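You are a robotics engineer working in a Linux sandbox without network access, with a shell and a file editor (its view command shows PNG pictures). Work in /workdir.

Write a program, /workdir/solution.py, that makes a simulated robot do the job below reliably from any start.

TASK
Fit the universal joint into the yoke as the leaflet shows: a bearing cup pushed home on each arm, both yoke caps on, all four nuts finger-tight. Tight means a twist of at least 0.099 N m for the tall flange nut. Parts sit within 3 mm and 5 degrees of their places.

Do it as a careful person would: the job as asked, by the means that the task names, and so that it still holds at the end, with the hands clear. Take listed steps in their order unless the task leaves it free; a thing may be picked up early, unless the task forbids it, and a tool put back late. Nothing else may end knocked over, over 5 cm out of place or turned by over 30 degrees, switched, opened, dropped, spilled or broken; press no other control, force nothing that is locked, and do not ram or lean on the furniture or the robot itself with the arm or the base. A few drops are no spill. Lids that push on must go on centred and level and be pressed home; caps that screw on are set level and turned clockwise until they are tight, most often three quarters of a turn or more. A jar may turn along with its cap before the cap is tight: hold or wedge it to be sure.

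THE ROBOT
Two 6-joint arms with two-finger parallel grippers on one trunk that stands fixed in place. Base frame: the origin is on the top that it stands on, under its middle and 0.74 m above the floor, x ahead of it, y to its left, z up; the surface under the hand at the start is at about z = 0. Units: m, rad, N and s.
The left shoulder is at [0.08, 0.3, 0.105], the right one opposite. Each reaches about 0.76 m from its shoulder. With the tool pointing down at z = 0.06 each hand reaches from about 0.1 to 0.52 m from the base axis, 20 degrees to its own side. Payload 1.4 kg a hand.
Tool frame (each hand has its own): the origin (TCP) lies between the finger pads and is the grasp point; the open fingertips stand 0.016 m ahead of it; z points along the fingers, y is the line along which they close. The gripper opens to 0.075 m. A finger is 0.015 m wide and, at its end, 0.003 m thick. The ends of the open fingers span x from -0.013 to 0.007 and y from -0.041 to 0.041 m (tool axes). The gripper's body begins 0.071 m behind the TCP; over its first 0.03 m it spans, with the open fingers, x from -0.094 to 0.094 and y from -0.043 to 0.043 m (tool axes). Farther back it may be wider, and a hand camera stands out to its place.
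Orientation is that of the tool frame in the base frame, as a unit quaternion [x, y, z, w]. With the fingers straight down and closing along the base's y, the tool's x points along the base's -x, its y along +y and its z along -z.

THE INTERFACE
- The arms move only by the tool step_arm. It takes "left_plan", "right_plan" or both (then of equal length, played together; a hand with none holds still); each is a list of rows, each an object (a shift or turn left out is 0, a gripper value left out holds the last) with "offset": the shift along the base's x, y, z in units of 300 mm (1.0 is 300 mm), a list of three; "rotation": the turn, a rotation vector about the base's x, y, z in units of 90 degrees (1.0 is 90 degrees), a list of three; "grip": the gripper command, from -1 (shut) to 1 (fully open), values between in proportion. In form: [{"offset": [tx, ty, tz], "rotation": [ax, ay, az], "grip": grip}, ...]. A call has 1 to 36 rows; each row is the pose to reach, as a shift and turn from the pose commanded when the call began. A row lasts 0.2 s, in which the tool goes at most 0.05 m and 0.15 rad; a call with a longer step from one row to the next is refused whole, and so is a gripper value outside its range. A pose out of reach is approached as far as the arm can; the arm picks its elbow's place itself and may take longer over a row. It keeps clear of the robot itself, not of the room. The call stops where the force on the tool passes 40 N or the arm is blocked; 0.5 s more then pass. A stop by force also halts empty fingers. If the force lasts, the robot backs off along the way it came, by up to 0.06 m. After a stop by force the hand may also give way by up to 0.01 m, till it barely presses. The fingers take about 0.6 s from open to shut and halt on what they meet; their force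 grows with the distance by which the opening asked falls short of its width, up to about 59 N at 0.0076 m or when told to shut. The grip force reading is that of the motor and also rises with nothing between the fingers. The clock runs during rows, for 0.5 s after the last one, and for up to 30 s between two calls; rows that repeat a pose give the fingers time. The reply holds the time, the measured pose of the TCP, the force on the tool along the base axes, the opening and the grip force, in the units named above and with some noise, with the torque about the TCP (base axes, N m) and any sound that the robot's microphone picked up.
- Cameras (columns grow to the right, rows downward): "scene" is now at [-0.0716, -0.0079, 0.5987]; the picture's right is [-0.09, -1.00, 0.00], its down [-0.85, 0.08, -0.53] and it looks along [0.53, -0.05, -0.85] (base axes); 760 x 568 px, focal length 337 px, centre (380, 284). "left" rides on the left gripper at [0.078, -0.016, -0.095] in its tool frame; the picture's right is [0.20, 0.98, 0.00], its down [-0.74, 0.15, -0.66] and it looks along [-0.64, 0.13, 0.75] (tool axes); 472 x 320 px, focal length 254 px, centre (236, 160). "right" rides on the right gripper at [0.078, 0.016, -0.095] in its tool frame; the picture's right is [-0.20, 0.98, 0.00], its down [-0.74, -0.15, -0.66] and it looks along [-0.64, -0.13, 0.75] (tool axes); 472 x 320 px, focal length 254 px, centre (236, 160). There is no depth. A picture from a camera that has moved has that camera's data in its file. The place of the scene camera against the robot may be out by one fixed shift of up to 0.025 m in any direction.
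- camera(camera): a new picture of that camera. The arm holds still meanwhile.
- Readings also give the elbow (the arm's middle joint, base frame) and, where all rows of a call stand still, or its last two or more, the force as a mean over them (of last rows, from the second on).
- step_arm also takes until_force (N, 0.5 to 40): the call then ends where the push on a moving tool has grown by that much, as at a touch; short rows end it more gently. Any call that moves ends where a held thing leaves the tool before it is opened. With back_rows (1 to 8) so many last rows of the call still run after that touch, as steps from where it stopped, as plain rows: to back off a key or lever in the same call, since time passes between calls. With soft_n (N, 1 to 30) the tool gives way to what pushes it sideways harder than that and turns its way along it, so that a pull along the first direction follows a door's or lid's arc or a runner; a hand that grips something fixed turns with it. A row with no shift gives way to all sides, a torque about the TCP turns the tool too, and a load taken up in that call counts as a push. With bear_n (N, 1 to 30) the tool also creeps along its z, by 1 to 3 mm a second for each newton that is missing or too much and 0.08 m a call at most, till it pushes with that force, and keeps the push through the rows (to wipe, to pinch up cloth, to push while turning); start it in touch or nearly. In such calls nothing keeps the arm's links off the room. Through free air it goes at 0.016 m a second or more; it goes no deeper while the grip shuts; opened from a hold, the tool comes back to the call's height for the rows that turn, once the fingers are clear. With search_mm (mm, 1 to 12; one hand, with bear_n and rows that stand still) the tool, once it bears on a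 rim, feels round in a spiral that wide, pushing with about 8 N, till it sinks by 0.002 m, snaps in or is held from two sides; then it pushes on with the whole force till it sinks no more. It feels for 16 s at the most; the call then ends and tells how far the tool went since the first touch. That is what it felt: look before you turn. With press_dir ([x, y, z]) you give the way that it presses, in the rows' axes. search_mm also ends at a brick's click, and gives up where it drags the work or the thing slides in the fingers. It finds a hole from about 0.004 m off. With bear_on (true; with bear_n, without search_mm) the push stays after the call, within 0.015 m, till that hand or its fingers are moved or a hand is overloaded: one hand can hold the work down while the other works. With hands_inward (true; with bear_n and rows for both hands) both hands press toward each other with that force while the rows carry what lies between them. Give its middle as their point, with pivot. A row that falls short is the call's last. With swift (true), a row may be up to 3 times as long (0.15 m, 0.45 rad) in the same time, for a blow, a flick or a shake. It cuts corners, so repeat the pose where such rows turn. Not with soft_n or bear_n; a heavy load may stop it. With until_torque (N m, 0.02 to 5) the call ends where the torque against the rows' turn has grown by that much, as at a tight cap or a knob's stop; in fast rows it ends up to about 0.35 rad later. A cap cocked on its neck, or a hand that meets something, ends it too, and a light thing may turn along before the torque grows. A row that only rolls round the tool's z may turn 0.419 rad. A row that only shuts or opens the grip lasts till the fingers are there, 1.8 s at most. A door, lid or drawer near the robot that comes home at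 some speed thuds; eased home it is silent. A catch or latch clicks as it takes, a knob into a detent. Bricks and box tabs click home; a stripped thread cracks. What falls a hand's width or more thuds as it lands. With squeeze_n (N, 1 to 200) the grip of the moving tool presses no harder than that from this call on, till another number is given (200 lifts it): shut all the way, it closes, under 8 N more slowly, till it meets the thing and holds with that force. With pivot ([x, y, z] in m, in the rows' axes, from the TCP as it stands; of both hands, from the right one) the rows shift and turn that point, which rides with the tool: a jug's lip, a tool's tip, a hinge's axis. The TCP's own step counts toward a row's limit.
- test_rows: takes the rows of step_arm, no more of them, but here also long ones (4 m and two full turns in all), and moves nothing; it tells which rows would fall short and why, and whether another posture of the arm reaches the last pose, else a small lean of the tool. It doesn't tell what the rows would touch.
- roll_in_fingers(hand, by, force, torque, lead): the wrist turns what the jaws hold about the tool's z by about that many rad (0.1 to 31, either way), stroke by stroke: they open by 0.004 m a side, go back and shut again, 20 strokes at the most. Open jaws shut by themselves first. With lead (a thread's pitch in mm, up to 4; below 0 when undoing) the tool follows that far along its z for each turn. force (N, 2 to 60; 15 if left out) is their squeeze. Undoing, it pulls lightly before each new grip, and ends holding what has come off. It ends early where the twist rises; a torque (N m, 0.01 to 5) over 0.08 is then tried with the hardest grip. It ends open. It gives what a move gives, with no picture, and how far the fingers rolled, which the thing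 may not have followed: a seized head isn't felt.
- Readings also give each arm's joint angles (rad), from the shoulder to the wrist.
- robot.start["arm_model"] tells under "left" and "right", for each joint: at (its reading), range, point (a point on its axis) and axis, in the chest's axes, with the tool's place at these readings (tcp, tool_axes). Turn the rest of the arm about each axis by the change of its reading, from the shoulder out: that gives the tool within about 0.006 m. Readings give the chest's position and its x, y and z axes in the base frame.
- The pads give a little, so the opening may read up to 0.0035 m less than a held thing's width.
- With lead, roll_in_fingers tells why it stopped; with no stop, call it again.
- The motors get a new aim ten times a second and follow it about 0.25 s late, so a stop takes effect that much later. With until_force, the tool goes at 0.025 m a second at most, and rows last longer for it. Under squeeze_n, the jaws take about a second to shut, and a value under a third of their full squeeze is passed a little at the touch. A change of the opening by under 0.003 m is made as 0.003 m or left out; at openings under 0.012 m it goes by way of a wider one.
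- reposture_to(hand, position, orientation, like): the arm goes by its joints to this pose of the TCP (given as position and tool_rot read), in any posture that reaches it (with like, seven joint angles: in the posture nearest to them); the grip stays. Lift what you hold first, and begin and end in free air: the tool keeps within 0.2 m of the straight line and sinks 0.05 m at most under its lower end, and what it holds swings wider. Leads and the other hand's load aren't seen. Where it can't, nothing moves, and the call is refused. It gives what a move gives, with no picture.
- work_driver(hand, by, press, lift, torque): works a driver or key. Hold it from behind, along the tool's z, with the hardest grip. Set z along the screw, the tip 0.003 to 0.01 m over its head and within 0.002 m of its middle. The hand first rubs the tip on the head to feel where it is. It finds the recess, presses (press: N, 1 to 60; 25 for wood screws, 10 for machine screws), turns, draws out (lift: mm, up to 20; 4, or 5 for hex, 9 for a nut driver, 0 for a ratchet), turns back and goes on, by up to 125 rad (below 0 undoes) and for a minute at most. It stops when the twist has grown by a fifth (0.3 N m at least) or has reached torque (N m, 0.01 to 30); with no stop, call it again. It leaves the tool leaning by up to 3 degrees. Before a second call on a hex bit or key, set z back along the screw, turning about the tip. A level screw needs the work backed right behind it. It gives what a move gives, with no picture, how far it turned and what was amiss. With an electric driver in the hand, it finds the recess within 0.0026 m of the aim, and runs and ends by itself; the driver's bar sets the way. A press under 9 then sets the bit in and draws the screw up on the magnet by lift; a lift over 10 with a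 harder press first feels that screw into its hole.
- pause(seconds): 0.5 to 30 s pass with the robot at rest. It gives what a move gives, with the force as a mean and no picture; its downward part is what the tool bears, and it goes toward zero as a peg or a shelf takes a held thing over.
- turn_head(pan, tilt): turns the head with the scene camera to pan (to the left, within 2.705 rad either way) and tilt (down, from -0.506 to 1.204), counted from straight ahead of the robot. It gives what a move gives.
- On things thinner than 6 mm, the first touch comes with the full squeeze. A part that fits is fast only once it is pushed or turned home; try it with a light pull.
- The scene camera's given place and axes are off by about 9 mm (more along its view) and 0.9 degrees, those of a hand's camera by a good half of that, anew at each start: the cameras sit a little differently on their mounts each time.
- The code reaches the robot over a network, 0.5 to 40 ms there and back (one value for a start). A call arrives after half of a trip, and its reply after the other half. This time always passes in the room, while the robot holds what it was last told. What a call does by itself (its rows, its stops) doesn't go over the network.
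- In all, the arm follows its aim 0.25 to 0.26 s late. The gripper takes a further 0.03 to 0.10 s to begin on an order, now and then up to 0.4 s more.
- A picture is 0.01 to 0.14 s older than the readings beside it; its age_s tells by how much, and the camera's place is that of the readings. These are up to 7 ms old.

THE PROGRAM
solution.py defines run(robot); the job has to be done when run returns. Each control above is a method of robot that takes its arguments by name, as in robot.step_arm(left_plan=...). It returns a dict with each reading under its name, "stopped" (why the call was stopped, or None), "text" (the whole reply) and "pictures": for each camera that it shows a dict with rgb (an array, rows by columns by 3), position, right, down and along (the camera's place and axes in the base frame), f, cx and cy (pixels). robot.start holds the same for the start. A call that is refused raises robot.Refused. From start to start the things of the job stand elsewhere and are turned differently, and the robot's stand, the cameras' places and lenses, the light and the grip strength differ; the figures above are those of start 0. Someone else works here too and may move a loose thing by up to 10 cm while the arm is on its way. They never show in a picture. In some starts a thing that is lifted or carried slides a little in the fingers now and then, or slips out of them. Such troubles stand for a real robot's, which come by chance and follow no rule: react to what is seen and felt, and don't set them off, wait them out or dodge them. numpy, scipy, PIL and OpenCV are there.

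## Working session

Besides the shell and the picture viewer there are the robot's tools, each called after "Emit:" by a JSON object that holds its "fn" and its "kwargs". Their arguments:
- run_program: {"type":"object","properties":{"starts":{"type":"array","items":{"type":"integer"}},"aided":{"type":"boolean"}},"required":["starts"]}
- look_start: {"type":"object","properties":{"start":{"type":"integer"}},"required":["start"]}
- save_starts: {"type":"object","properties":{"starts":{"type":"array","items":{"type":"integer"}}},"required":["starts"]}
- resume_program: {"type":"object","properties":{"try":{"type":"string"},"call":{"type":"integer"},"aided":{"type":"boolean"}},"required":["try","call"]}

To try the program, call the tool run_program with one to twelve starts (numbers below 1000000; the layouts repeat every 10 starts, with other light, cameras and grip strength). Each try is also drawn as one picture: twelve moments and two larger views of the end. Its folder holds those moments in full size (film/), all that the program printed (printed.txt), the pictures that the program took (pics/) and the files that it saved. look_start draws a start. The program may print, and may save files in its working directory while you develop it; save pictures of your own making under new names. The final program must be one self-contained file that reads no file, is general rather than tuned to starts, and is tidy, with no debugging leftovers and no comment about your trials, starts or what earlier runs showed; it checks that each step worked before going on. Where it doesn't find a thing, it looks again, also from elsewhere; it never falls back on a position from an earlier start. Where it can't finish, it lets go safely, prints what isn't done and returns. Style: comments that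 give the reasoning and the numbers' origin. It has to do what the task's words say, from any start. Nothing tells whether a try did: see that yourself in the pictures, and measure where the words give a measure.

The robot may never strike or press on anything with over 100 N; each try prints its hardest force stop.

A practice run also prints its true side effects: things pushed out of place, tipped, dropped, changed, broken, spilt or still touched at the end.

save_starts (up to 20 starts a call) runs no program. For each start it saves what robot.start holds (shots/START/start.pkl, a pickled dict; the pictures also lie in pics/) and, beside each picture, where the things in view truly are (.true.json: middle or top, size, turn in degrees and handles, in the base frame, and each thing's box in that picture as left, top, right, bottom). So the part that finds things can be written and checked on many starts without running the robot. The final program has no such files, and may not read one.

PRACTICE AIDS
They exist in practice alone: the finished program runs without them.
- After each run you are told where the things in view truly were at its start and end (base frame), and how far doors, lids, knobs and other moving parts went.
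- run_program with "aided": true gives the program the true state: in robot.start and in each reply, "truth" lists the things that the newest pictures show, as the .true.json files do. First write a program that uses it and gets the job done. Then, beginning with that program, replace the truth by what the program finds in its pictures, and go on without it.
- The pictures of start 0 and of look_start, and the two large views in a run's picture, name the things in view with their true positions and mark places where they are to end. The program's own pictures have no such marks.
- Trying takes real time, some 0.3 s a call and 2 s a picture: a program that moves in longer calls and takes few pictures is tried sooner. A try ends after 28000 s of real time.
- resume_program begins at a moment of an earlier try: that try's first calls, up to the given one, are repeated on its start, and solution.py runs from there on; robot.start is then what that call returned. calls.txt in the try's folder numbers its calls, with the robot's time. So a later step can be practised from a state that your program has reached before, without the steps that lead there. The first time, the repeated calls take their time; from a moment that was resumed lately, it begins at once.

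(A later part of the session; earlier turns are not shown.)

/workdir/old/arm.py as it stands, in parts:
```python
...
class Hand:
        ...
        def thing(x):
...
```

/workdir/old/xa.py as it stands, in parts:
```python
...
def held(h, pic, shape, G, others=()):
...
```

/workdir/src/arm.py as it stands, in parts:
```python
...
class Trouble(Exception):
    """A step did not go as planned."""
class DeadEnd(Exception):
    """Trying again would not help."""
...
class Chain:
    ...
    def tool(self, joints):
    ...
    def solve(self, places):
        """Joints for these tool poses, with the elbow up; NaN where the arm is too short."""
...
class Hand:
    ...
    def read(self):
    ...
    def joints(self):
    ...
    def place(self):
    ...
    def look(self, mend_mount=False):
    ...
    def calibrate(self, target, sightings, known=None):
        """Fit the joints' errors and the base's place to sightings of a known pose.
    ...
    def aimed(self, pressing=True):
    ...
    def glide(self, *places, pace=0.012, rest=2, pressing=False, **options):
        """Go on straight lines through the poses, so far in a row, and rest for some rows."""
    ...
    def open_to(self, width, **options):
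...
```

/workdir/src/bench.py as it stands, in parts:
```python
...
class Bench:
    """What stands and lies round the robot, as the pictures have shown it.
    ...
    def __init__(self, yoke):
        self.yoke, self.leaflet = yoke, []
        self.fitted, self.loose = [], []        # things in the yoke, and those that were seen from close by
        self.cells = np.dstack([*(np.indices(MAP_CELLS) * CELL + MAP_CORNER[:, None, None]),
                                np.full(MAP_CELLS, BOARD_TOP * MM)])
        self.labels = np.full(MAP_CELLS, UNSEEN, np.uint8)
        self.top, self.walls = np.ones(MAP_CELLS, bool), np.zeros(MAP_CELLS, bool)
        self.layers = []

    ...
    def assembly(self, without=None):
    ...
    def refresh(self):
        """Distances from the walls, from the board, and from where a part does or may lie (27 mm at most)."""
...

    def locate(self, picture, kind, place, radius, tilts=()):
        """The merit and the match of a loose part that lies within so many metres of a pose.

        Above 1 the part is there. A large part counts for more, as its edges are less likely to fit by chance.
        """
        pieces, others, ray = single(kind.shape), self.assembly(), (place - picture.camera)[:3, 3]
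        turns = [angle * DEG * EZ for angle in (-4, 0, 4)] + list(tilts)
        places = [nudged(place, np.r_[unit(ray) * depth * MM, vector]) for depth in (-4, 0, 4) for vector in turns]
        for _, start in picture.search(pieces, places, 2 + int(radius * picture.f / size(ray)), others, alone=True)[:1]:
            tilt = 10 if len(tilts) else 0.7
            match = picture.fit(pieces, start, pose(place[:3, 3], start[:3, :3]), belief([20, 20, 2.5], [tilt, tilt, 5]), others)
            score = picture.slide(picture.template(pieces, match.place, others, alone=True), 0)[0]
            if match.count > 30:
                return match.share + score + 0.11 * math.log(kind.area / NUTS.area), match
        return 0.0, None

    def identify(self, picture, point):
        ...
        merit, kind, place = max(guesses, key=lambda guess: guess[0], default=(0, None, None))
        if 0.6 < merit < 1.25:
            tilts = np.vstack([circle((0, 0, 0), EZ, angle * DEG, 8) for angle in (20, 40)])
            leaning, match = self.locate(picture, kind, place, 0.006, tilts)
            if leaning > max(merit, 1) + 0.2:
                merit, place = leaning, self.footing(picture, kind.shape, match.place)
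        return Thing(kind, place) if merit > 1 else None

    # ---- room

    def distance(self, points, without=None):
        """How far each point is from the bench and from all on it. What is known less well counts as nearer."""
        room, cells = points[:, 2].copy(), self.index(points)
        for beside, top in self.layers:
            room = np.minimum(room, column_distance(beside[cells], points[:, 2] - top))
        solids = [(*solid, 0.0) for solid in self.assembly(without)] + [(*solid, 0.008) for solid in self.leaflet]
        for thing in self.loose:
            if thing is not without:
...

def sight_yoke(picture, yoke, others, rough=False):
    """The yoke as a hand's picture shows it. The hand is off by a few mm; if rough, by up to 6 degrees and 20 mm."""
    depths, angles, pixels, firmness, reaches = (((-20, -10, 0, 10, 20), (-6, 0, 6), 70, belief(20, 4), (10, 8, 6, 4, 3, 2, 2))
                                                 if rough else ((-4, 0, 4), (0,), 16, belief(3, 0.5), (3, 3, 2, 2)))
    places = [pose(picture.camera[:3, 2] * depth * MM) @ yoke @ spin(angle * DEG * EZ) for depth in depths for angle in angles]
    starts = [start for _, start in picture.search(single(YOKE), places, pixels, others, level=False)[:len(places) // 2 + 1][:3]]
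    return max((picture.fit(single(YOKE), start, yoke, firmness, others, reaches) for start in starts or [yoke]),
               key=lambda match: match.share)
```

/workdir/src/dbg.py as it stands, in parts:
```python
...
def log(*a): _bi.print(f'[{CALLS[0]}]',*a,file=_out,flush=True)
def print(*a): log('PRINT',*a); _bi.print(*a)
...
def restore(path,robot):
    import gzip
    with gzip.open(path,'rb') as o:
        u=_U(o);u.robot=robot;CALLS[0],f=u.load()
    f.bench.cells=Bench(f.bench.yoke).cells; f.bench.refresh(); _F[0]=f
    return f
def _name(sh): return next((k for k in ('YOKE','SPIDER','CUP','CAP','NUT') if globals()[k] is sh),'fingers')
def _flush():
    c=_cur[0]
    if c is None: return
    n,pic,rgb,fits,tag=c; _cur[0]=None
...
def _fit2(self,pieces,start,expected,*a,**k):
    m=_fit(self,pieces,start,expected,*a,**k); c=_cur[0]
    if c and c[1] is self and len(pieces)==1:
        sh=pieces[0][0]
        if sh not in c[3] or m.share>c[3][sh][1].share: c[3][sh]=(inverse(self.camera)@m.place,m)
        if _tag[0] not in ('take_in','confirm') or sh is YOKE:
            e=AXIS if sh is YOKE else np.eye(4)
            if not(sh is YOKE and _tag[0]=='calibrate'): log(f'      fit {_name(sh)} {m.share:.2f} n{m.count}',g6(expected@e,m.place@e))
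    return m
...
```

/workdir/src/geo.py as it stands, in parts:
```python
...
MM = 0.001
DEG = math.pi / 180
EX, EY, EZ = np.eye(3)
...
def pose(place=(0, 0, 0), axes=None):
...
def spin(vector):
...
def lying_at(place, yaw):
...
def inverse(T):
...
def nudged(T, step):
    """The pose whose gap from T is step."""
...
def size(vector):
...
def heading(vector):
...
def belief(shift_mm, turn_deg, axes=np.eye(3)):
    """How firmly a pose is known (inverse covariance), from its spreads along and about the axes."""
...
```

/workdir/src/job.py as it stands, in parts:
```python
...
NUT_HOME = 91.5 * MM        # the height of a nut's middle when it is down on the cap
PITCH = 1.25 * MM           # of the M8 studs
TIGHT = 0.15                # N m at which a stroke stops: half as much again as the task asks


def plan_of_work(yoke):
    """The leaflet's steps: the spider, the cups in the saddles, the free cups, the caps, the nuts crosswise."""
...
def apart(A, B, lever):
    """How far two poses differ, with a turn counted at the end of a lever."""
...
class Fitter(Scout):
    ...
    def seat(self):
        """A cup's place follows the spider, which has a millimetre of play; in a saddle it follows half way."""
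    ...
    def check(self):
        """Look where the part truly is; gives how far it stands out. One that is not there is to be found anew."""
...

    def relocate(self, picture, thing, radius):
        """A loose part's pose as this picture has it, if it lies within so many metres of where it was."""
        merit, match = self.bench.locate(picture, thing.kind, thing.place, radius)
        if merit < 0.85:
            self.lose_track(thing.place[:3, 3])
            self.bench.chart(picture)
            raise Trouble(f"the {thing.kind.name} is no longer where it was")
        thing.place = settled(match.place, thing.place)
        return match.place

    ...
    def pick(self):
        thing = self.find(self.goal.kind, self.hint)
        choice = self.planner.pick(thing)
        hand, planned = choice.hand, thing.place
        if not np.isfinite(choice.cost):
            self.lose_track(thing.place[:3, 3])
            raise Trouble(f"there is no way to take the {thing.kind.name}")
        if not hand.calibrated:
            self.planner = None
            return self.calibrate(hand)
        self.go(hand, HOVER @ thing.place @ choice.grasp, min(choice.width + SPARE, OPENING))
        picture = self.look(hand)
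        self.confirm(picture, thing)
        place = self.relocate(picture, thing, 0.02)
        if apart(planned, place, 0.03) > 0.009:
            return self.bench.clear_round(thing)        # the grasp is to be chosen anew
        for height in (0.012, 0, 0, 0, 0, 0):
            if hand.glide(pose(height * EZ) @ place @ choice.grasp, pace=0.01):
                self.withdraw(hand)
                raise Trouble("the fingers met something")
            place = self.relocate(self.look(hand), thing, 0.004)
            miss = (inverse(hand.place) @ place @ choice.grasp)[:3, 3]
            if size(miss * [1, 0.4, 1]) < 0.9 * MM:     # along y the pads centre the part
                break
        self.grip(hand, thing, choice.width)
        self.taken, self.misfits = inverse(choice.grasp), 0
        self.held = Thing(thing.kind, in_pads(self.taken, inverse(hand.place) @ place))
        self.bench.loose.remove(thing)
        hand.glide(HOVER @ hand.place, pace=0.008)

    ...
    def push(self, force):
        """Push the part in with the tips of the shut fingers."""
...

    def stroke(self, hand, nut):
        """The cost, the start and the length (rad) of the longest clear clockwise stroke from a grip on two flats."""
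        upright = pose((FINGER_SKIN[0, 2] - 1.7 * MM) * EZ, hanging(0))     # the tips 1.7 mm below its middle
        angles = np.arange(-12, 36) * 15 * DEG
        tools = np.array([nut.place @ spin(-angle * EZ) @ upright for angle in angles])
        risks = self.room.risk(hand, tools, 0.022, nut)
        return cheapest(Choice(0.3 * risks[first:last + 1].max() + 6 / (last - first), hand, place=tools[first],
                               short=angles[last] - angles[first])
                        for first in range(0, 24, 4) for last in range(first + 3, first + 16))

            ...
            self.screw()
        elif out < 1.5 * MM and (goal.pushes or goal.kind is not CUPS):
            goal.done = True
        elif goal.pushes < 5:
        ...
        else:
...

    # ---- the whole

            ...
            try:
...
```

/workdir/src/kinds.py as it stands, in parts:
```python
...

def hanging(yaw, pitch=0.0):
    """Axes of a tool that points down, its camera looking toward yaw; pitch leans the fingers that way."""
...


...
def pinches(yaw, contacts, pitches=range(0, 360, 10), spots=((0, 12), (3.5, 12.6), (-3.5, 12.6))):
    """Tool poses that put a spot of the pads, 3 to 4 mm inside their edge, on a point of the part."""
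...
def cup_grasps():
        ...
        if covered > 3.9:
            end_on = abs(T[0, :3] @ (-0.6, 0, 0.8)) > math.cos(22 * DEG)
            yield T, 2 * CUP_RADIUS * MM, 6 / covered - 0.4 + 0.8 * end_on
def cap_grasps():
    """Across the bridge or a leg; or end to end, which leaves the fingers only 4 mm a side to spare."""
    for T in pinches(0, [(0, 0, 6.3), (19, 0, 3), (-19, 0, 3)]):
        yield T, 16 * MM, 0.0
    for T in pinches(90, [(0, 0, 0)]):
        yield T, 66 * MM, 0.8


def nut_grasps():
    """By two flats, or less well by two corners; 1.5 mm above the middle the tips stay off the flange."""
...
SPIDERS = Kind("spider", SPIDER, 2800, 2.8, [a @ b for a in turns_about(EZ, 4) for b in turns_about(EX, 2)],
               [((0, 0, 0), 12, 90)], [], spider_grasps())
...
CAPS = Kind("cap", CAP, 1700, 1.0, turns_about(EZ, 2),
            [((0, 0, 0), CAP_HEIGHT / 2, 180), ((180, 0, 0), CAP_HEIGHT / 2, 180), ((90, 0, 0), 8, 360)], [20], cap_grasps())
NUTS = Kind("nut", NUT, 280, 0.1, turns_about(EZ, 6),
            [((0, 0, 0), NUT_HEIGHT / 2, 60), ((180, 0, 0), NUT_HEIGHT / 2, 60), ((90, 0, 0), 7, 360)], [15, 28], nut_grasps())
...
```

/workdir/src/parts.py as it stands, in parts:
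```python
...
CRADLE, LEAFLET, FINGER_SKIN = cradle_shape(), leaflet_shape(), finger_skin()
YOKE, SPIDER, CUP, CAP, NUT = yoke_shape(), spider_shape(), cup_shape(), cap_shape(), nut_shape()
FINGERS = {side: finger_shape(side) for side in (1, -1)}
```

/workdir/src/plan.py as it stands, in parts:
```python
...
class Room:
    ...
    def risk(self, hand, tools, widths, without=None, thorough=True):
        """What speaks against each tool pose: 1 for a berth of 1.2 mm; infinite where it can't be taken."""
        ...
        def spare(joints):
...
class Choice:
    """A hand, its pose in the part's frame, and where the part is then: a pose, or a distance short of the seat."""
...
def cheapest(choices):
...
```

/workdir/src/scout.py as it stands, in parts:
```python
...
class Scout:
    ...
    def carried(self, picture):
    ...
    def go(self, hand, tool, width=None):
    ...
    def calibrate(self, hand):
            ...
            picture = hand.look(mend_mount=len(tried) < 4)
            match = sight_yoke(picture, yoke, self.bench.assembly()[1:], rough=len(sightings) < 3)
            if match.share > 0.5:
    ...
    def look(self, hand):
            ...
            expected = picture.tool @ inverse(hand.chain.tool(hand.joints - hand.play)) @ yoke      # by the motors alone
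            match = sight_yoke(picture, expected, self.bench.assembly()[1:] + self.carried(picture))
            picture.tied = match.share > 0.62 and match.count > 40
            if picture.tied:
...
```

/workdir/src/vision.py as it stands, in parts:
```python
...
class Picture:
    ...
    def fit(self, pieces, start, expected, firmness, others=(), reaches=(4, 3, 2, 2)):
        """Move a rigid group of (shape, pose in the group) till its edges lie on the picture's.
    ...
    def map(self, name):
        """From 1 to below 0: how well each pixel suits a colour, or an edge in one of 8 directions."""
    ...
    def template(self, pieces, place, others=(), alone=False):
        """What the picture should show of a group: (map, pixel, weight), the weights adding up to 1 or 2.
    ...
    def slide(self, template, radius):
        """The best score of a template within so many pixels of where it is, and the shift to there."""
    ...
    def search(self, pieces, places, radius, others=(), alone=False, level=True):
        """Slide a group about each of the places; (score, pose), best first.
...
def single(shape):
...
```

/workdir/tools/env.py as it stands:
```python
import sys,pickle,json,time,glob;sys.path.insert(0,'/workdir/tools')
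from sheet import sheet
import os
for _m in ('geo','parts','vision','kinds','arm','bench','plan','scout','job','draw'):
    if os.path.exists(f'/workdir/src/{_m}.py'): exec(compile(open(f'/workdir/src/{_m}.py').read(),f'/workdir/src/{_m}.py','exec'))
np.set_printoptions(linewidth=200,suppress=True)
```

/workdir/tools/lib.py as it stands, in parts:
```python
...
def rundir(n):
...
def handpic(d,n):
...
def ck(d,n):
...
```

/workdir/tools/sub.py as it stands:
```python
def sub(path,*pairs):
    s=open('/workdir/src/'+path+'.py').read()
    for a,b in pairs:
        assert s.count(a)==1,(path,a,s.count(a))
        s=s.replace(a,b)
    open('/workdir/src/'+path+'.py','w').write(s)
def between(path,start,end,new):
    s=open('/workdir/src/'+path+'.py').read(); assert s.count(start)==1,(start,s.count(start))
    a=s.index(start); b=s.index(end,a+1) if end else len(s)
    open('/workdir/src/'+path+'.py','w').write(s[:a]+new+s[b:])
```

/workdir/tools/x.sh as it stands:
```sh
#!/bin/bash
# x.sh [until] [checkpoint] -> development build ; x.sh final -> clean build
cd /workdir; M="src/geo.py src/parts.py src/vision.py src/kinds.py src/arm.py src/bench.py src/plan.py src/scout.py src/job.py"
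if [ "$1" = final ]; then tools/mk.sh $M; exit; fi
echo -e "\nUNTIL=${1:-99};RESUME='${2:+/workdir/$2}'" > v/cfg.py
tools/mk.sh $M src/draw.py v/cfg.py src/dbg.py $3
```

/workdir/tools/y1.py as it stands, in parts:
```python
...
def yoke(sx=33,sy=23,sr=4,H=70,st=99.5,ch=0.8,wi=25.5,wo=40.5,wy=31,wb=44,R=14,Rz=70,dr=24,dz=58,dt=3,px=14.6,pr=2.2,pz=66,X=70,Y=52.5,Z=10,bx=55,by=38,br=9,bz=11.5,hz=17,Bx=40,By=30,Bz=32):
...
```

```bash
cd /workdir && cp -r src old/src033 && cat tools/lib.py && cat > v/e.py <<'EOF'
exec(open('/workdir/tools/sub.py').read())
sub('bench',
("""        self.fitted, self.loose = [], []        # things in the yoke, and those that were seen from close by
""","""        self.fitted, self.loose = [], []        # things in the yoke, and those that were seen from close by
        self.firm = []                          # fitted things that have no play left: they are marks, like the yoke
"""),
("""    def locate(self, picture, kind, place, radius, tilts=()):
        \"\"\"The merit and the match of a loose part that lies within so many metres of a pose.

        Above 1 the part is there. A large part counts for more, as its edges are less likely to fit by chance.
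        \"\"\"
""","""    def locate(self, picture, kind, place, radius, tilts=(), spread=20, tries=1):
        \"\"\"The merit and the match of a loose part that shows within so many metres of a pose.

        Along the line of sight it may be off by the spread (mm). With a merit above 1 the part is there.
        A large part counts for more, as its edges are less likely to fit by chance.
        \"\"\"
"""),
("""        for _, start in picture.search(pieces, places, 2 + int(radius * picture.f / size(ray)), others, alone=True)[:1]:
            tilt = 10 if len(tilts) else 0.7
            match = picture.fit(pieces, start, pose(place[:3, 3], start[:3, :3]), belief([20, 20, 2.5], [tilt, tilt, 5]), others)
            score = picture.slide(picture.template(pieces, match.place, others, alone=True), 0)[0]
            if match.count > 30:
                return match.share + score + 0.11 * math.log(kind.area / NUTS.area), match
        return 0.0, None
""","""        firmness, results = belief([spread, spread, 2.5], [10, 10, 5] if len(tilts) else [0.7, 0.7, 5]), [(0.0, None)]
        for _, start in picture.search(pieces, places, 2 + int(radius * picture.f / size(ray)), others, alone=True)[:tries]:
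            match = picture.fit(pieces, start, pose(place[:3, 3], start[:3, :3]), firmness, others)
            score = picture.slide(picture.template(pieces, match.place, others, alone=True), 0)[0]
            if match.count > 30:
                results.append((match.share + score + 0.11 * math.log(kind.area / NUTS.area), match))
        return max(results, key=lambda result: result[0])
"""),
("""    # ---- room
""","""    def sight(self, picture, expected, carried=(), rough=False):
        \"\"\"The yoke as a hand's picture shows it. The hand is off by a few mm; if rough, by up to 6 degrees and 20 mm.\"\"\"
        pieces = single(YOKE) + [(thing.kind.shape, inverse(self.yoke) @ thing.place) for thing in self.firm]
        others = [(thing.kind.shape, thing.place) for thing in self.fitted if thing not in self.firm] + list(carried)
        depths, angles, pixels, firmness, reaches = (((-20, -10, 0, 10, 20), (-6, 0, 6), 70, belief(20, 4), (10, 8, 6, 4, 3, 2, 2))
                                                     if rough else ((-4, 0, 4), (0,), 16, belief(3, 0.5), (3, 3, 2, 2)))
        places = [pose(picture.camera[:3, 2] * depth * MM) @ expected @ spin(angle * DEG * EZ) for depth in depths for angle in angles]
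        starts = [start for _, start in picture.search(pieces, places, pixels, others, level=False)[:3 if rough else 2]]
        return max((picture.fit(pieces, start, expected, firmness, others, reaches) for start in starts or [expected]),
                   key=lambda match: match.share)

    # ---- room
"""))
between('bench','\n\ndef sight_yoke',None,'')
sub('scout',
("match = sight_yoke(picture, yoke, self.bench.assembly()[1:], rough=len(sightings) < 3)","match = self.bench.sight(picture, yoke, rough=len(sightings) < 3)"),
("""            match = sight_yoke(picture, expected, self.bench.assembly()[1:] + self.carried(picture))
""","""            match = self.bench.sight(picture, expected, self.carried(picture))
"""))
EOF
python3 v/e.py; tail -5 src/bench.py
```

```text
exec(open('/workdir/tools/env.py').read())
from PIL import Image
def rundir(n):
    r=str(n).split('_'); return glob.glob(f'/workdir/runs/{int(r[0]):03d}_start'+(r[1] if r[1:] else '*'))[0]
def shot(d,n,side=None):
    f=glob.glob(f'{d}/pics/{n:03d}_{side or "*"}.png')[0]; j=json.load(open(f[:-4]+'.json')); j['rgb']=np.array(Image.open(f).convert('RGB')); return j
def handpic(d,n):
    m=pickle.load(open(f'{d}/p{n:04d}.pkl','rb')); m['shot']['rgb']=cv2.imdecode(m['shot']['rgb'],1); p=Picture(m['shot'],m['tint']); p.rgb=m['shot']['rgb']; p.motors=m['motors']; p.camera=m['camera']; p.tool=m['tool']
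    p.in_front=[(FINGERS[s],inverse(m['mount'])@pose(s*m['width']/2*EY)) for s in (1,-1)]; p.meta=m; return p
import gzip
class _R: Refused=KeyError
class _U(pickle.Unpickler):
    def persistent_load(s,i): return _R() if i[0]=='robot' else globals()[i[1]] if i[0]=='g' else FINGERS[i[1]]
def ck(d,n):
    _,f=_U(gzip.open(f'{d}/ck_{n:04d}.pkl')).load(); f.bench.cells=Bench(f.bench.yoke).cells; f.bench.refresh(); return f
            found += picture.search(single(YOKE), [lying_at(point, yaw * DEG) for yaw in range(-180, 0, 6)], 8)[:1]
    score, start = max(found, key=lambda entry: entry[0], default=(0, None))
    if score < 0.12:
        return None
    return picture.fit(single(YOKE), start, start, belief([20, 20, 15], [0.5, 0.5, 10]), reaches=(4, 3, 3, 2, 2)).place
```

```bash
cd /workdir && cat tools/env.py | head -20; cat > tools/t30.py <<'EOF'
exec(open('/workdir/tools/lib.py').read())
import re,time
LAY={9:(0.275,-0.145),4:(0.275,-0.045)}
for run in ('33_19','33_14'):
    d=rundir(run); lay=LAY[int(run[-1])]
    log=open(d+'/log.txt').read()
    cks=sorted(int(f[-8:-4]) for f in glob.glob(d+'/ck_*.pkl'))
    ns=[int(m) for m in re.findall(r'\[(\d+)\]    watch',log)]
    cache={};rows=[]
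    for n in ns:
        c=max(k for k in cks if k<=n)
        if c not in cache: cache={c:ck(d,c)}
        f=cache[c]
        if f.held is None or f.held.kind is not NUTS: continue
        p=handpic(d,n); b=f.bench
        if size((p.tool-b.yoke)[:2,3])>0.06: continue
        tr=[t for t in p.meta['truth'] if t['name'].endswith('nut')]
        sh=np.r_[b.yoke[:2,3]-lay,0]
        out=[]
        for firm in (0,1):
            b.firm=[]
            if firm:
                for g in f.goals:
                    if g.done and g.kind is CAPS: g.thing.place=g.seat; b.firm.append(g.thing)
                    if g.done and g.kind is NUTS: g.thing.place[2,3]=0.0915; b.firm.append(g.thing)
            p=handpic(d,n); t0=time.time()
            m=b.sight(p,b.yoke,[(NUT,p.tool@f.held.place)]); dt=time.time()-t0
            S=b.yoke@inverse(m.place); p.camera=S@p.camera; p.tool=S@p.tool
            e=p.tool@f.held.place
            mm=p.fit(single(NUT),e,e,belief([1.5,0.3,1.5],[0.7,1.5,0.7],p.tool[:3,:3]),b.assembly())
            t=min(tr,key=lambda t:size(t['centre']+sh-mm.place[:3,3]))
            out.append(np.r_[(t['centre']+sh-mm.place[:3,3])*1e3,m.share,m.count,dt])
        rows.append(out); print(n,f.goal.name,np.round(out[0],2),np.round(out[1],2))
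    r=np.array(rows); print(run,'rms',np.sqrt((r[:,:,:3]**2).mean(0)).round(2))
EOF
python3 tools/t30.py
```

```text
import sys,pickle,json,time,glob;sys.path.insert(0,'/workdir/tools')
from sheet import sheet
import os
for _m in ('geo','parts','vision','kinds','arm','bench','plan','scout','job','draw'):
    if os.path.exists(f'/workdir/src/{_m}.py'): exec(compile(open(f'/workdir/src/{_m}.py').read(),f'/workdir/src/{_m}.py','exec'))
np.set_printoptions(linewidth=200,suppress=True)
614 the first nut [ -0.29  -0.59   0.69   0.92 137.     0.19] [ -0.14  -0.45   0.21   0.92 245.     0.26]
616 the first nut [ -0.14  -0.43   0.82   0.96 110.     0.2 ] [  0.    -0.33   0.34   0.95 237.     0.25]
618 the first nut [ -0.08  -0.56   0.28   0.97 102.     0.19] [  0.06  -0.53  -0.22   0.98 233.     0.26]
620 the first nut [ -0.12  -0.37  -0.12   0.95 101.     0.19] [  0.03  -0.33  -0.72   0.95 229.     0.25]
622 the first nut [ -0.47   0.24   0.13   0.94 106.     0.19] [ -0.32   0.26  -0.38   0.93 231.     0.25]
814 the second nut [ -1.03  -0.68   0.83   0.92 137.     0.2 ] [ -0.8   -0.71   0.4    0.91 327.     0.3 ]
816 the second nut [ -0.9    0.1    0.74   0.9  130.     0.2 ] [ -0.56   0.02   0.21   0.89 348.     0.31]
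818 the second nut [ -0.2   -0.21   0.05   0.95 130.     0.2 ] [  0.16  -0.33  -0.53   0.93 317.     0.29]
820 the second nut [ -0.86  -0.42   0.21   0.95 123.     0.19] [ -0.34  -0.69  -0.59   0.86 323.     0.3 ]
822 the second nut [ -0.64  -0.19   1.02   0.95 122.     0.19] [  0.21  -0.52   0.55   0.91 314.     0.3 ]
824 the second nut [ -0.83  -0.08   0.66   0.94 121.     0.18] [ -0.18  -0.42  -0.06   0.9  303.     0.29]
994 the third nut [  0.7    0.45  -0.51   0.91 138.     0.2 ] [  0.95   0.49  -0.72   0.97 372.     0.34]
996 the third nut [ -0.68  -0.13   0.85   0.93 150.     0.2 ] [ -0.28  -0.03   0.44   0.95 337.     0.33]
998 the third nut [ -0.11  -0.59  -0.25   0.94 122.     0.2 ] [  0.31  -0.53  -0.61   0.95 340.     0.32]
1000 the third nut [ -0.66  -0.6    0.52   0.96 121.     0.2 ] [ -0.31  -0.55   0.21   0.96 330.     0.33]
1002 the third nut [ -0.12  -0.3    0.23   0.96 120.     0.2 ] [  0.28  -0.27  -0.19   0.94 332.     0.33]
1004 the third nut [  0.04  -0.04   0.35   0.95 119.     0.2 ] [  0.5    0.05   0.01   0.93 339.     0.33]
1006 the third nut [ -0.51   0.18   0.15   0.97 120.     0.2 ] [  0.03   0.27  -0.29   0.95 329.     0.32]
1008 the third nut [  0.45   0.06  -0.32   0.95 120.     0.2 ] [  0.81   0.09  -0.59   0.95 317.     0.32]
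1205 the fourth nut [-1.28 -0.22  2.22  0.97 34.    0.18] [ -0.32  -0.07   0.72   0.93 253.     0.31]
1207 the fourth nut [-1.67 -0.4   1.98  0.92 39.    0.17] [ -0.78  -0.17   0.49   0.89 244.     0.3 ]
1209 the fourth nut [-1.82 -1.02  2.64  0.98 36.    0.18] [ -0.65  -0.75   0.76   0.92 246.     0.31]
1211 the fourth nut [-0.78 -0.67  2.21  1.   26.    0.17] [  0.19  -0.48  -0.3    0.92 245.     0.31]
1212 the fourth nut [-0.73 -0.73  1.1   1.   34.    0.18] [  0.21  -0.49  -0.33   0.92 245.     0.31]
1214 the fourth nut [ 0.12 -0.72  0.44  1.   42.    0.17] [  0.12  -0.76  -0.58   0.87 166.     0.27]
1216 the fourth nut [-0.19 -0.84 -0.14  0.94 39.    0.17] [ -0.15  -1.08  -0.87   0.85 164.     0.25]
1218 the fourth nut [ 0.09 -0.47  0.22  0.97 38.    0.17] [  0.13  -0.63  -0.5    0.87 161.     0.27]
1220 the fourth nut [-0.22 -0.98  0.47  1.   34.    0.17] [ -0.2   -1.05  -0.31   0.86 158.     0.26]
1221 the fourth nut [-0.21 -0.97  0.45  1.   31.    0.17] [ -0.19  -1.01  -0.33   0.86 158.     0.26]
1247 the fourth nut [-1.67  1.09  1.45  0.87 61.    0.19] [ -0.95   0.49   0.84   0.83 419.     0.38]
1249 the fourth nut [-2.3   0.84  1.31  0.92 49.    0.19] [ -1.83   0.38   0.71   0.83 412.     0.38]
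1251 the fourth nut [-2.28  0.36  0.92  0.89 54.    0.19] [ -1.8   -0.09   0.26   0.82 413.     0.38]
1253 the fourth nut [-2.3   1.33  1.31  0.97 44.    0.19] [ -1.85   0.78   0.33   0.84 415.     0.38]
1255 the fourth nut [-2.36  1.12  1.1   0.93 47.    0.19] [ -1.96   0.8    0.47   0.83 401.     0.39]
1257 the fourth nut [-1.97  0.96  1.44  0.9  45.    0.2 ] [ -1.64   0.58   0.57   0.85 410.     0.39]
1259 the fourth nut [-1.69  0.69  1.51  0.92 51.    0.2 ] [ -1.07   0.39   0.75   0.83 425.     0.39]
1261 the fourth nut [-2.34  0.85  0.76  0.86 64.    0.19] [ -1.69   0.64   0.85   0.83 427.     0.4 ]
1263 the fourth nut [-1.84  0.28  1.55  0.93 44.    0.19] [ -1.49   0.07   0.95   0.83 405.     0.39]
1265 the fourth nut [-2.    0.3   1.58  0.94 53.    0.2 ] [ -1.45   0.11   0.89   0.83 413.     0.39]
1267 the fourth nut [-1.31  0.84  0.89  0.95 40.    0.19] [ -1.2    0.57   0.68   0.84 420.     0.39]
1269 the fourth nut [-1.71  0.34  1.15  0.94 57.    0.19] [ -1.33  -0.05   0.65   0.82 423.     0.38]
1271 the fourth nut [-1.53  0.84  1.12  0.87 57.    0.19] [ -1.11   0.46   0.59   0.83 413.     0.39]
1273 the fourth nut [-1.83  1.25  1.51  0.94 50.    0.2 ] [ -1.48   0.84   0.36   0.84 419.     0.4 ]
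1275 the fourth nut [-2.3   0.37  1.79  0.88 48.    0.19] [ -2.05   0.38   0.37   0.82 397.     0.38]
1277 the fourth nut [-1.54  1.    0.89  0.89 50.    0.19] [ -1.13   0.87   0.21   0.83 409.     0.39]
1279 the fourth nut [-1.15  0.05  0.74  0.94 45.    0.19] [ -0.71  -0.14   0.22   0.84 405.     0.38]
33_19 rms [[1.3  0.66 1.1 ]
 [0.97 0.54 0.53]]
460 the first nut [ -0.42  -0.46   0.03   0.89 106.     0.18] [ -0.07  -0.04  -0.64   0.86 212.     0.24]
462 the first nut [-0.86 -0.85  0.24  0.92 99.    0.19] [ -0.44  -0.44  -0.59   0.87 207.     0.24]
464 the first nut [-1.05 -0.14  0.38  0.97 92.    0.19] [ -0.63   0.22  -0.42   0.83 203.     0.24]
466 the first nut [-1.19 -0.6   0.4   0.98 85.    0.19] [ -0.78  -0.21  -0.36   0.86 200.     0.24]
468 the first nut [-0.78 -0.11  0.34  0.96 96.    0.19] [ -0.36   0.27  -0.44   0.85 205.     0.25]
470 the first nut [-0.32 -0.13  0.15  0.95 88.    0.19] [  0.07   0.21  -0.57   0.84 202.     0.25]
684 the second nut [ -0.45   0.54   0.59   0.87 151.     0.21] [  0.44  -0.33  -0.22   0.79 368.     0.32]
686 the second nut [ -0.17   0.08   0.44   0.9  140.     0.2 ] [  0.16  -0.22  -0.33   0.83 342.     0.32]
688 the second nut [ -0.31   0.61   0.19   0.93 136.     0.2 ] [  0.42   0.01  -0.21   0.86 341.     0.31]
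690 the second nut [ -0.1    0.4    0.32   0.93 126.     0.2 ] [ -0.08   0.32  -0.39   0.87 335.     0.31]
692 the second nut [ -0.76   0.77   0.43   0.94 134.     0.2 ] [ -0.09   0.23   0.04   0.87 327.     0.31]
694 the second nut [ -0.73   0.02   0.3    0.92 125.     0.21] [  0.    -0.64  -0.02   0.89 331.     0.31]
696 the second nut [ -0.61   0.17   0.24   0.92 133.     0.2 ] [  0.22  -0.5   -0.11   0.86 342.     0.31]
698 the second nut [ -0.46   0.91   0.92   0.89 139.     0.21] [  0.35   0.3    0.39   0.87 355.     0.31]
700 the second nut [ -0.5    0.77   0.31   0.84 148.     0.2 ] [  0.66   0.08  -0.53   0.86 359.     0.31]
702 the second nut [ -0.38   0.07   0.95   0.92 127.     0.19] [  0.3   -0.49   0.65   0.85 343.     0.3 ]
704 the second nut [ -0.52   0.01   0.63   0.93 133.     0.19] [ -0.69   0.05  -0.08   0.84 337.     0.3 ]
706 the second nut [ -0.68   0.74   0.92   0.89 135.     0.2 ] [  0.14   0.17   0.57   0.87 351.     0.33]
708 the second nut [ -0.46  -0.07   0.85   0.92 132.     0.2 ] [  0.17  -0.6    0.65   0.86 331.     0.32]
710 the second nut [ -0.5   -0.     0.96   0.91 132.     0.21] [  0.21  -0.61   0.61   0.88 345.     0.34]
712 the second nut [  0.14   0.02   0.34   0.95 130.     0.21] [  0.67  -0.36   0.01   0.88 327.     0.33]
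1070 the third nut [ 0.14  0.88  0.14  0.96 43.    0.19] [  0.68   0.44  -0.75   0.85 199.     0.29]
1072 the third nut [-0.4   1.45  1.04  0.95 45.    0.19] [ -0.03   1.08   0.16   0.82 190.     0.28]
1074 the third nut [-0.72  0.95  1.31  0.98 46.    0.18] [ -0.36   0.65   0.39   0.82 190.     0.27]
1076 the third nut [-0.07  1.47  1.13  0.98 42.    0.18] [  0.07   1.28   0.18   0.83 200.     0.27]
1078 the third nut [-0.56  0.58  0.44  1.   37.    0.19] [ -0.27   0.18  -0.04   0.82 201.     0.28]
1080 the third nut [-0.7   0.51  0.45  0.95 42.    0.18] [ -0.34   0.11  -0.27   0.79 202.     0.28]
1082 the third nut [ 0.22 -0.04 -0.49  0.77 43.    0.18] [ -0.05   0.01  -0.48   0.82 209.     0.3 ]
1283 the fourth nut [-1.43 -0.4   1.62  1.   24.    0.18] [ -0.16  -0.07  -0.06   0.76 217.     0.3 ]
1285 the fourth nut [-1.44 -0.78  1.93  0.83 29.    0.17] [  0.08  -0.42  -0.2    0.7  224.     0.3 ]
1287 the fourth nut [-1.74 -1.2  -1.08  0.9  30.    0.17] [ -0.06  -0.77  -1.03   0.71 227.     0.31]
1289 the fourth nut [-1.28 -0.95 -0.86  0.96 24.    0.17] [  0.3   -0.48  -0.6    0.76 227.     0.3 ]
1290 the fourth nut [-1.35 -0.96 -0.82  0.89 25.    0.17] [  0.21  -0.49  -0.47   0.75 227.     0.3 ]
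1292 the fourth nut [ 0.49 -0.06  0.57  0.95 38.    0.16] [  0.49  -0.7    0.13   0.79 165.     0.26]
1294 the fourth nut [ 0.34 -0.59  0.33  0.92 35.    0.17] [  0.32  -1.18  -0.15   0.77 163.     0.26]
1296 the fourth nut [-0.31 -0.1  -0.18  0.98 33.    0.17] [ -0.35  -0.78  -0.69   0.81 161.     0.26]
1298 the fourth nut [-0.44 -0.56  2.55  0.85 18.    0.2 ] [ -0.5   -1.22   0.34   0.8  154.     0.27]
1299 the fourth nut [-0.42 -0.64  2.56  0.98 18.    0.16] [ -0.45  -1.19   0.34   0.82 155.     0.26]
1323 the fourth nut [-1.55  0.83  1.27  0.84 73.    0.18] [ -0.68   0.22   0.4    0.82 401.     0.36]
1325 the fourth nut [-1.2   0.93  4.69  0.75 77.    0.19] [ -0.49   0.02   0.78   0.82 388.     0.36]
1327 the fourth nut [-1.17  0.94  1.25  0.92 44.    0.19] [ -0.81   0.51   0.65   0.85 383.     0.39]
1329 the fourth nut [-1.3   0.16  1.24  0.89 53.    0.2 ] [ -0.97  -0.27   0.71   0.82 403.     0.4 ]
1331 the fourth nut [-0.56 -0.18  2.25  0.73 73.    0.19] [ -0.61  -0.05   0.65   0.81 409.     0.39]
1333 the fourth nut [-1.16  0.49  1.39  0.98 52.    0.19] [ -0.71   0.02   0.66   0.85 395.     0.37]
1335 the fourth nut [-0.72  0.03  0.47  0.81 50.    0.2 ] [ -0.46  -0.01   0.18   0.8  408.     0.38]
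1337 the fourth nut [-0.52 -0.29  0.65  0.84 54.    0.2 ] [ -0.22  -0.27   0.17   0.81 419.     0.41]
33_14 rms [[0.81 0.65 1.21]
 [0.44 0.53 0.47]]
```

```bash
cd /workdir && cat > v/e.py <<'EOF'
exec(open('/workdir/tools/sub.py').read())
sub('job',
("""TIGHT = 0.15                # N m at which a stroke stops: half as much again as the task asks
""","""TIGHT = 0.15                # N m at which a stroke stops: half as much again as the task asks
ROUND_NUT = 0.022           # an opening that leaves 4 mm beside its corners
OVER_NUT = pose(0.014 * EZ)     # from a grip on a nut to where the tips are 6 mm above it
"""),
("""    def relocate(self, picture, thing, radius):
        \"\"\"A loose part's pose as this picture has it, if it lies within so many metres of where it was.\"\"\"
        merit, match = self.bench.locate(picture, thing.kind, thing.place, radius)
""","""    def relocate(self, picture, thing, place, radius):
        \"\"\"A loose part's pose as this picture has it, if it lies within so many metres of where it seemed to.\"\"\"
        merit, match = self.bench.locate(picture, thing.kind, place, radius, spread=0.7 * radius / MM, tries=3)
"""),
("place = self.relocate(picture, thing, 0.02)","place = self.relocate(picture, thing, planned, 0.02)"),
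("place = self.relocate(self.look(hand), thing, 0.004)","place = self.relocate(self.look(hand), thing, place, 0.004)"),
("        if apart(planned, place, 0.03) > 0.009:","        if apart(planned, thing.place, 0.03) > 0.008:"))
between('job','    def stroke(self, hand, nut):','    # ---- the whole','''    def stroke(self, hand):
        """The cost, the start and the length (rad) of the longest clear clockwise stroke from a grip on two flats."""
        nut, upright = self.goal.thing, pose((FINGER_SKIN[0, 2] - 1.7 * MM) * EZ, hanging(0))   # the tips 1.7 mm below its middle
        angles = np.arange(-12, 36) * 15 * DEG
        tools = np.array([nut.place @ spin(-angle * EZ) @ upright for angle in angles])
        risks = self.room.risk(hand, np.array([tools, OVER_NUT @ tools]), ROUND_NUT, nut).max(0)
        return cheapest(Choice(0.3 * risks[first:last + 1].max() + 6 / (last - first), hand, place=tools[first],
                               short=angles[last] - angles[first])
                        for first in range(0, 24, 4) for last in range(first + 3, first + 16))

    def note_nut(self, place):
        """On its stud a nut has only a height and a yaw."""
        self.goal.thing.place = lying_at([*self.goal.seat[:2, 3], place[2, 3]], heading(place[:3, 0]))

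    def poise(self, hand):
        """Turn the open fingers back above the nut, and look how it stands. Gives the next stroke."""
        nut, stroke = self.goal.thing, self.stroke(hand)
        if np.isfinite(stroke.cost):
            hand.run([hand.chain.solve(OVER_NUT @ stroke.place)] * 3, swift=True)
            match = self.look(hand).fit(single(NUT), nut.place, nut.place, belief([0.7, 0.7, 1.5], [1, 1, 10]), self.bench.assembly(nut))
            if match.share > 0.4:
                self.note_nut(match.place)
            stroke = self.stroke(hand)
        if not np.isfinite(stroke.cost):
            raise Trouble(f"there is no room to turn {self.goal.name}")
        return stroke

    def turn_nut(self, hand, stroke):
        """One stroke, from above the nut to above it. Gives how far it went, and whether the torque stopped it."""
        nut, turned, ending = self.goal.thing, 0.0, None
        hand.glide(OVER_NUT @ stroke.place, stroke.place, pace=0.007)
        if size((hand.place - stroke.place)[:3, 3]) < 3 * MM:       # else a finger stands on the nut
            hand.open_to(0, squeeze_n=30)
        if 11.5 * MM < hand.width < 15.5 * MM:                      # 13 mm over the flats, 15 over the corners
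            sinking, before = 0.8 * MM + stroke.short / (2 * math.pi) * PITCH, hand.joints[5]
            path = [hand.chain.solve(nudged(stroke.place, -share * np.r_[sinking * EZ, stroke.short * EZ]))
                    for share in (0.25, 0.5, 0.75, 1, 1)]
            ending = hand.run(path, pressing=True, until_torque=TIGHT, swift=bool(nut.place[2, 3] > NUT_HOME + 2 * MM))
            turned = abs(hand.joints[5] - before)
            self.note_nut(nudged(nut.place, -turned * np.r_[PITCH / (2 * math.pi) * EZ, EZ]))
        hand.open_to(ROUND_NUT)
        hand.run([hand.chain.solve(OVER_NUT @ hand.chain.tool(hand.aimed()))] * 2, pressing=True)
        return turned, "torque" in (ending or "")

    def screw(self):
        """Turn the nut down stroke by stroke. It is tight when it is down and twice refuses the torque."""
        goal, nut = self.goal, self.goal.thing
        self.note_nut(nut.place)
        stroke = min(map(self.stroke, self.hands), key=lambda stroke: stroke.cost + (stroke.hand and not stroke.hand.calibrated))
        hand, due, refusals, misses = stroke.hand, nut.place[2, 3], 0, 0
        if not np.isfinite(stroke.cost):
            raise Trouble(f"no hand can turn {goal.name}")
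        if not hand.calibrated:
            return self.calibrate(hand)
        self.go(hand, OVER_NUT @ stroke.place, ROUND_NUT)
        stroke = self.poise(hand)
        while refusals < 2:
            if nut.place[2, 3] - due > 3 * MM or misses > 3:
                raise Trouble(f"{goal.name} does not follow the fingers")
            turned, refused = self.turn_nut(hand, stroke)
            refusals = refusals + 1 if refused and turned < 12 * DEG else int(refused)
            due, misses = due - turned / (2 * math.pi) * PITCH, misses + (turned < 30 * DEG and not refused)
            stroke = self.poise(hand)
        if nut.place[2, 3] > NUT_HOME + 1.3 * MM:
            raise Trouble(f"{goal.name} jams before it is down")
        self.settle(lying_at([*goal.seat[:2, 3], NUT_HOME], heading(nut.place[:3, 0])))

    def settle(self, place):
        self.goal.thing.place, self.goal.done = place, True
        self.bench.firm.append(self.goal.thing)

    def finish(self):
        goal, out = self.goal, self.check()
        if goal.kind is NUTS:
            self.screw()
        elif out < 1.5 * MM and goal.kind is CAPS:
            self.settle(goal.seat)
        elif out < 1.5 * MM and (goal.pushes or goal.kind is SPIDERS):
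            goal.done = True
        elif goal.pushes < 5:
            self.push(8 + 4 * goal.pushes)
        else:
            raise DeadEnd(f"{goal.name} does not go home")

''')
sub('kinds',
("""    \"\"\"Across the bridge or a leg; or end to end, which leaves the fingers only 4 mm a side to spare.\"\"\"
    for T in pinches(0, [(0, 0, 6.3), (19, 0, 3), (-19, 0, 3)]):
        yield T, 16 * MM, 0.0
""","""    \"\"\"Across the bridge or a leg; or end to end, which leaves the fingers only 4 mm a side to spare.

    A cap that the camera sees end on, or that is held far from its middle, shows poorly how it sits.
    \"\"\"
    for x, z, cost in ((0, 6.3, 0.0), (19, 3, 0.15), (-19, 3, 0.15)):
        for T in pinches(0, [(x, 0, z)]):
            yield T, 16 * MM, cost + 1.2 * (T[0, :3] @ SIGHT) ** 8
"""),
("abs(T[0, :3] @ (-0.6, 0, 0.8))","abs(T[0, :3] @ SIGHT)"),
("""def hanging(yaw""","""SIGHT = np.array([-0.6, 0, 0.8])        # from a hand's camera to its fingertips, in the tool's axes


def hanging(yaw"""))
sub('dbg',("f.bench.cells=Bench(f.bench.yoke).cells; f.bench.refresh(); _F[0]=f\n","""f.bench.cells=Bench(f.bench.yoke).cells; f.bench.refresh(); _F[0]=f
    if not hasattr(f.bench,'firm'):
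        f.bench.firm=[g.thing for g in f.goals if g.done and g.kind in (CAPS,NUTS)]
        for g in f.goals:
            if g.done and g.kind is CAPS: g.thing.place=g.seat
"""),
("if c and c[1] is self and len(pieces)==1:","if c and c[1] is self and pieces[0][0] not in FINGERS.values():"))
EOF
python3 v/e.py; ls runs/033_start14/ck_04[5-9]*; grep -n "^47[0-6] " runs/033_start14/calls.txt; tools/x.sh 9 runs/033_start14/ck_0473.pkl
```

```text
runs/033_start14/ck_0457.pkl
runs/033_start14/ck_0473.pkl
470:470 843.6 s camera
471:471 845.6 s step_arm
472:472 846.8 s step_arm
473:473 848.1 s step_arm
474:474 849.6 s step_arm
475:475 850.9 s step_arm
476:476 850.9 s camera
```

```bash
cd /workdir && sed -i 's/(stroke.hand and not stroke.hand.calibrated)/(not stroke.hand.calibrated)/' src/job.py && tools/x.sh 9 runs/033_start14/ck_0473.pkl
```

```text
(no output)
```

Emit:
{"fn": "resume_program", "kwargs": {"try": "033_start14", "call": 473, "aided": true}}

```text
start 14: the program ran to its end; ended at 1354 s after 328 calls; force stops 0; side effects: none; picture: runs/034_start14/film.png
truly, at the start (base frame, m): new joint spider middle [0.175, 0.176, 0.012], turned -137.0 degrees; bearing cup middle [0.263, -0.201, 0.022], turned -90.0 degrees; bearing cup middle [0.263, -0.257, 0.022], turned -90.0 degrees; bearing cup middle [0.263, -0.313, 0.022], turned -90.0 degrees; bearing cup middle [0.262, -0.369, 0.022], turned -90.0 degrees; yoke cap middle [0.222, 0.08, 0.01], turned 173.0 degrees; yoke cap middle [0.413, 0.262, 0.01], turned -24.0 degrees; tall flange nut middle [0.142, -0.447, 0.007], turned -141.0 degrees; tall flange nut middle [0.365, -0.203, 0.007], turned 70.0 degrees; tall flange nut middle [0.389, -0.002, 0.007], turned 126.0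 degrees; tall flange nut middle [0.161, -0.052, 0.007], turned 172.0 degrees; joint parts board middle [0.231, -0.285, 0.008], turned -90.0 degrees; universal joint leaflet middle [0.535, -0.06, 0.133], turned -90.0 degrees; scrap tray middle [0.275, -0.51, 0.015], turned -90.0 degrees; brown float middle [0.325, -0.64, 0.01], turned -90.0 degrees; new float middle [0.235, -0.64, 0.01], turned -90.0 degrees
truly, at the end (base frame, m): new joint spider middle [0.275, -0.046, 0.066], turned -180.0 degrees; bearing cup middle [0.308, -0.046, 0.066], turned 90.0 degrees; bearing cup middle [0.275, -0.013, 0.066], turned -180.0 degrees; bearing cup middle [0.275, -0.079, 0.066], turned 0.0 degrees; bearing cup middle [0.243, -0.046, 0.066], turned -90.0 degrees; yoke cap middle [0.275, -0.013, 0.076], turned 180.0 degrees; yoke cap middle [0.275, -0.078, 0.076], turned 0.0 degrees; tall flange nut middle [0.298, -0.078, 0.092], turned 43.0 degrees; tall flange nut middle [0.389, -0.002, 0.007], turned 126.0 degrees; tall flange nut middle [0.252, -0.012, 0.092], turned -150.0 degrees; joint parts board middle [0.231, -0.285, 0.008], turned -90.0 degrees; scrap tray middle [0.275, -0.51, 0.015], turned -90.0 degrees; brown float middle [0.325, -0.64, 0.01], turned -90.0 degrees; universal joint leaflet middle [0.535, -0.06, 0.133], turned -90.0 degrees; new float middle [0.235, -0.64, 0.01], turned -90.0 degrees
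Working on the second nut: the second nut jams before it is down.
Working on the second nut: the second nut jams before it is down.
Working on the second nut: the second nut jams before it is down.
Stopped: enough.
Not done: the third nut, the fourth nut.
```

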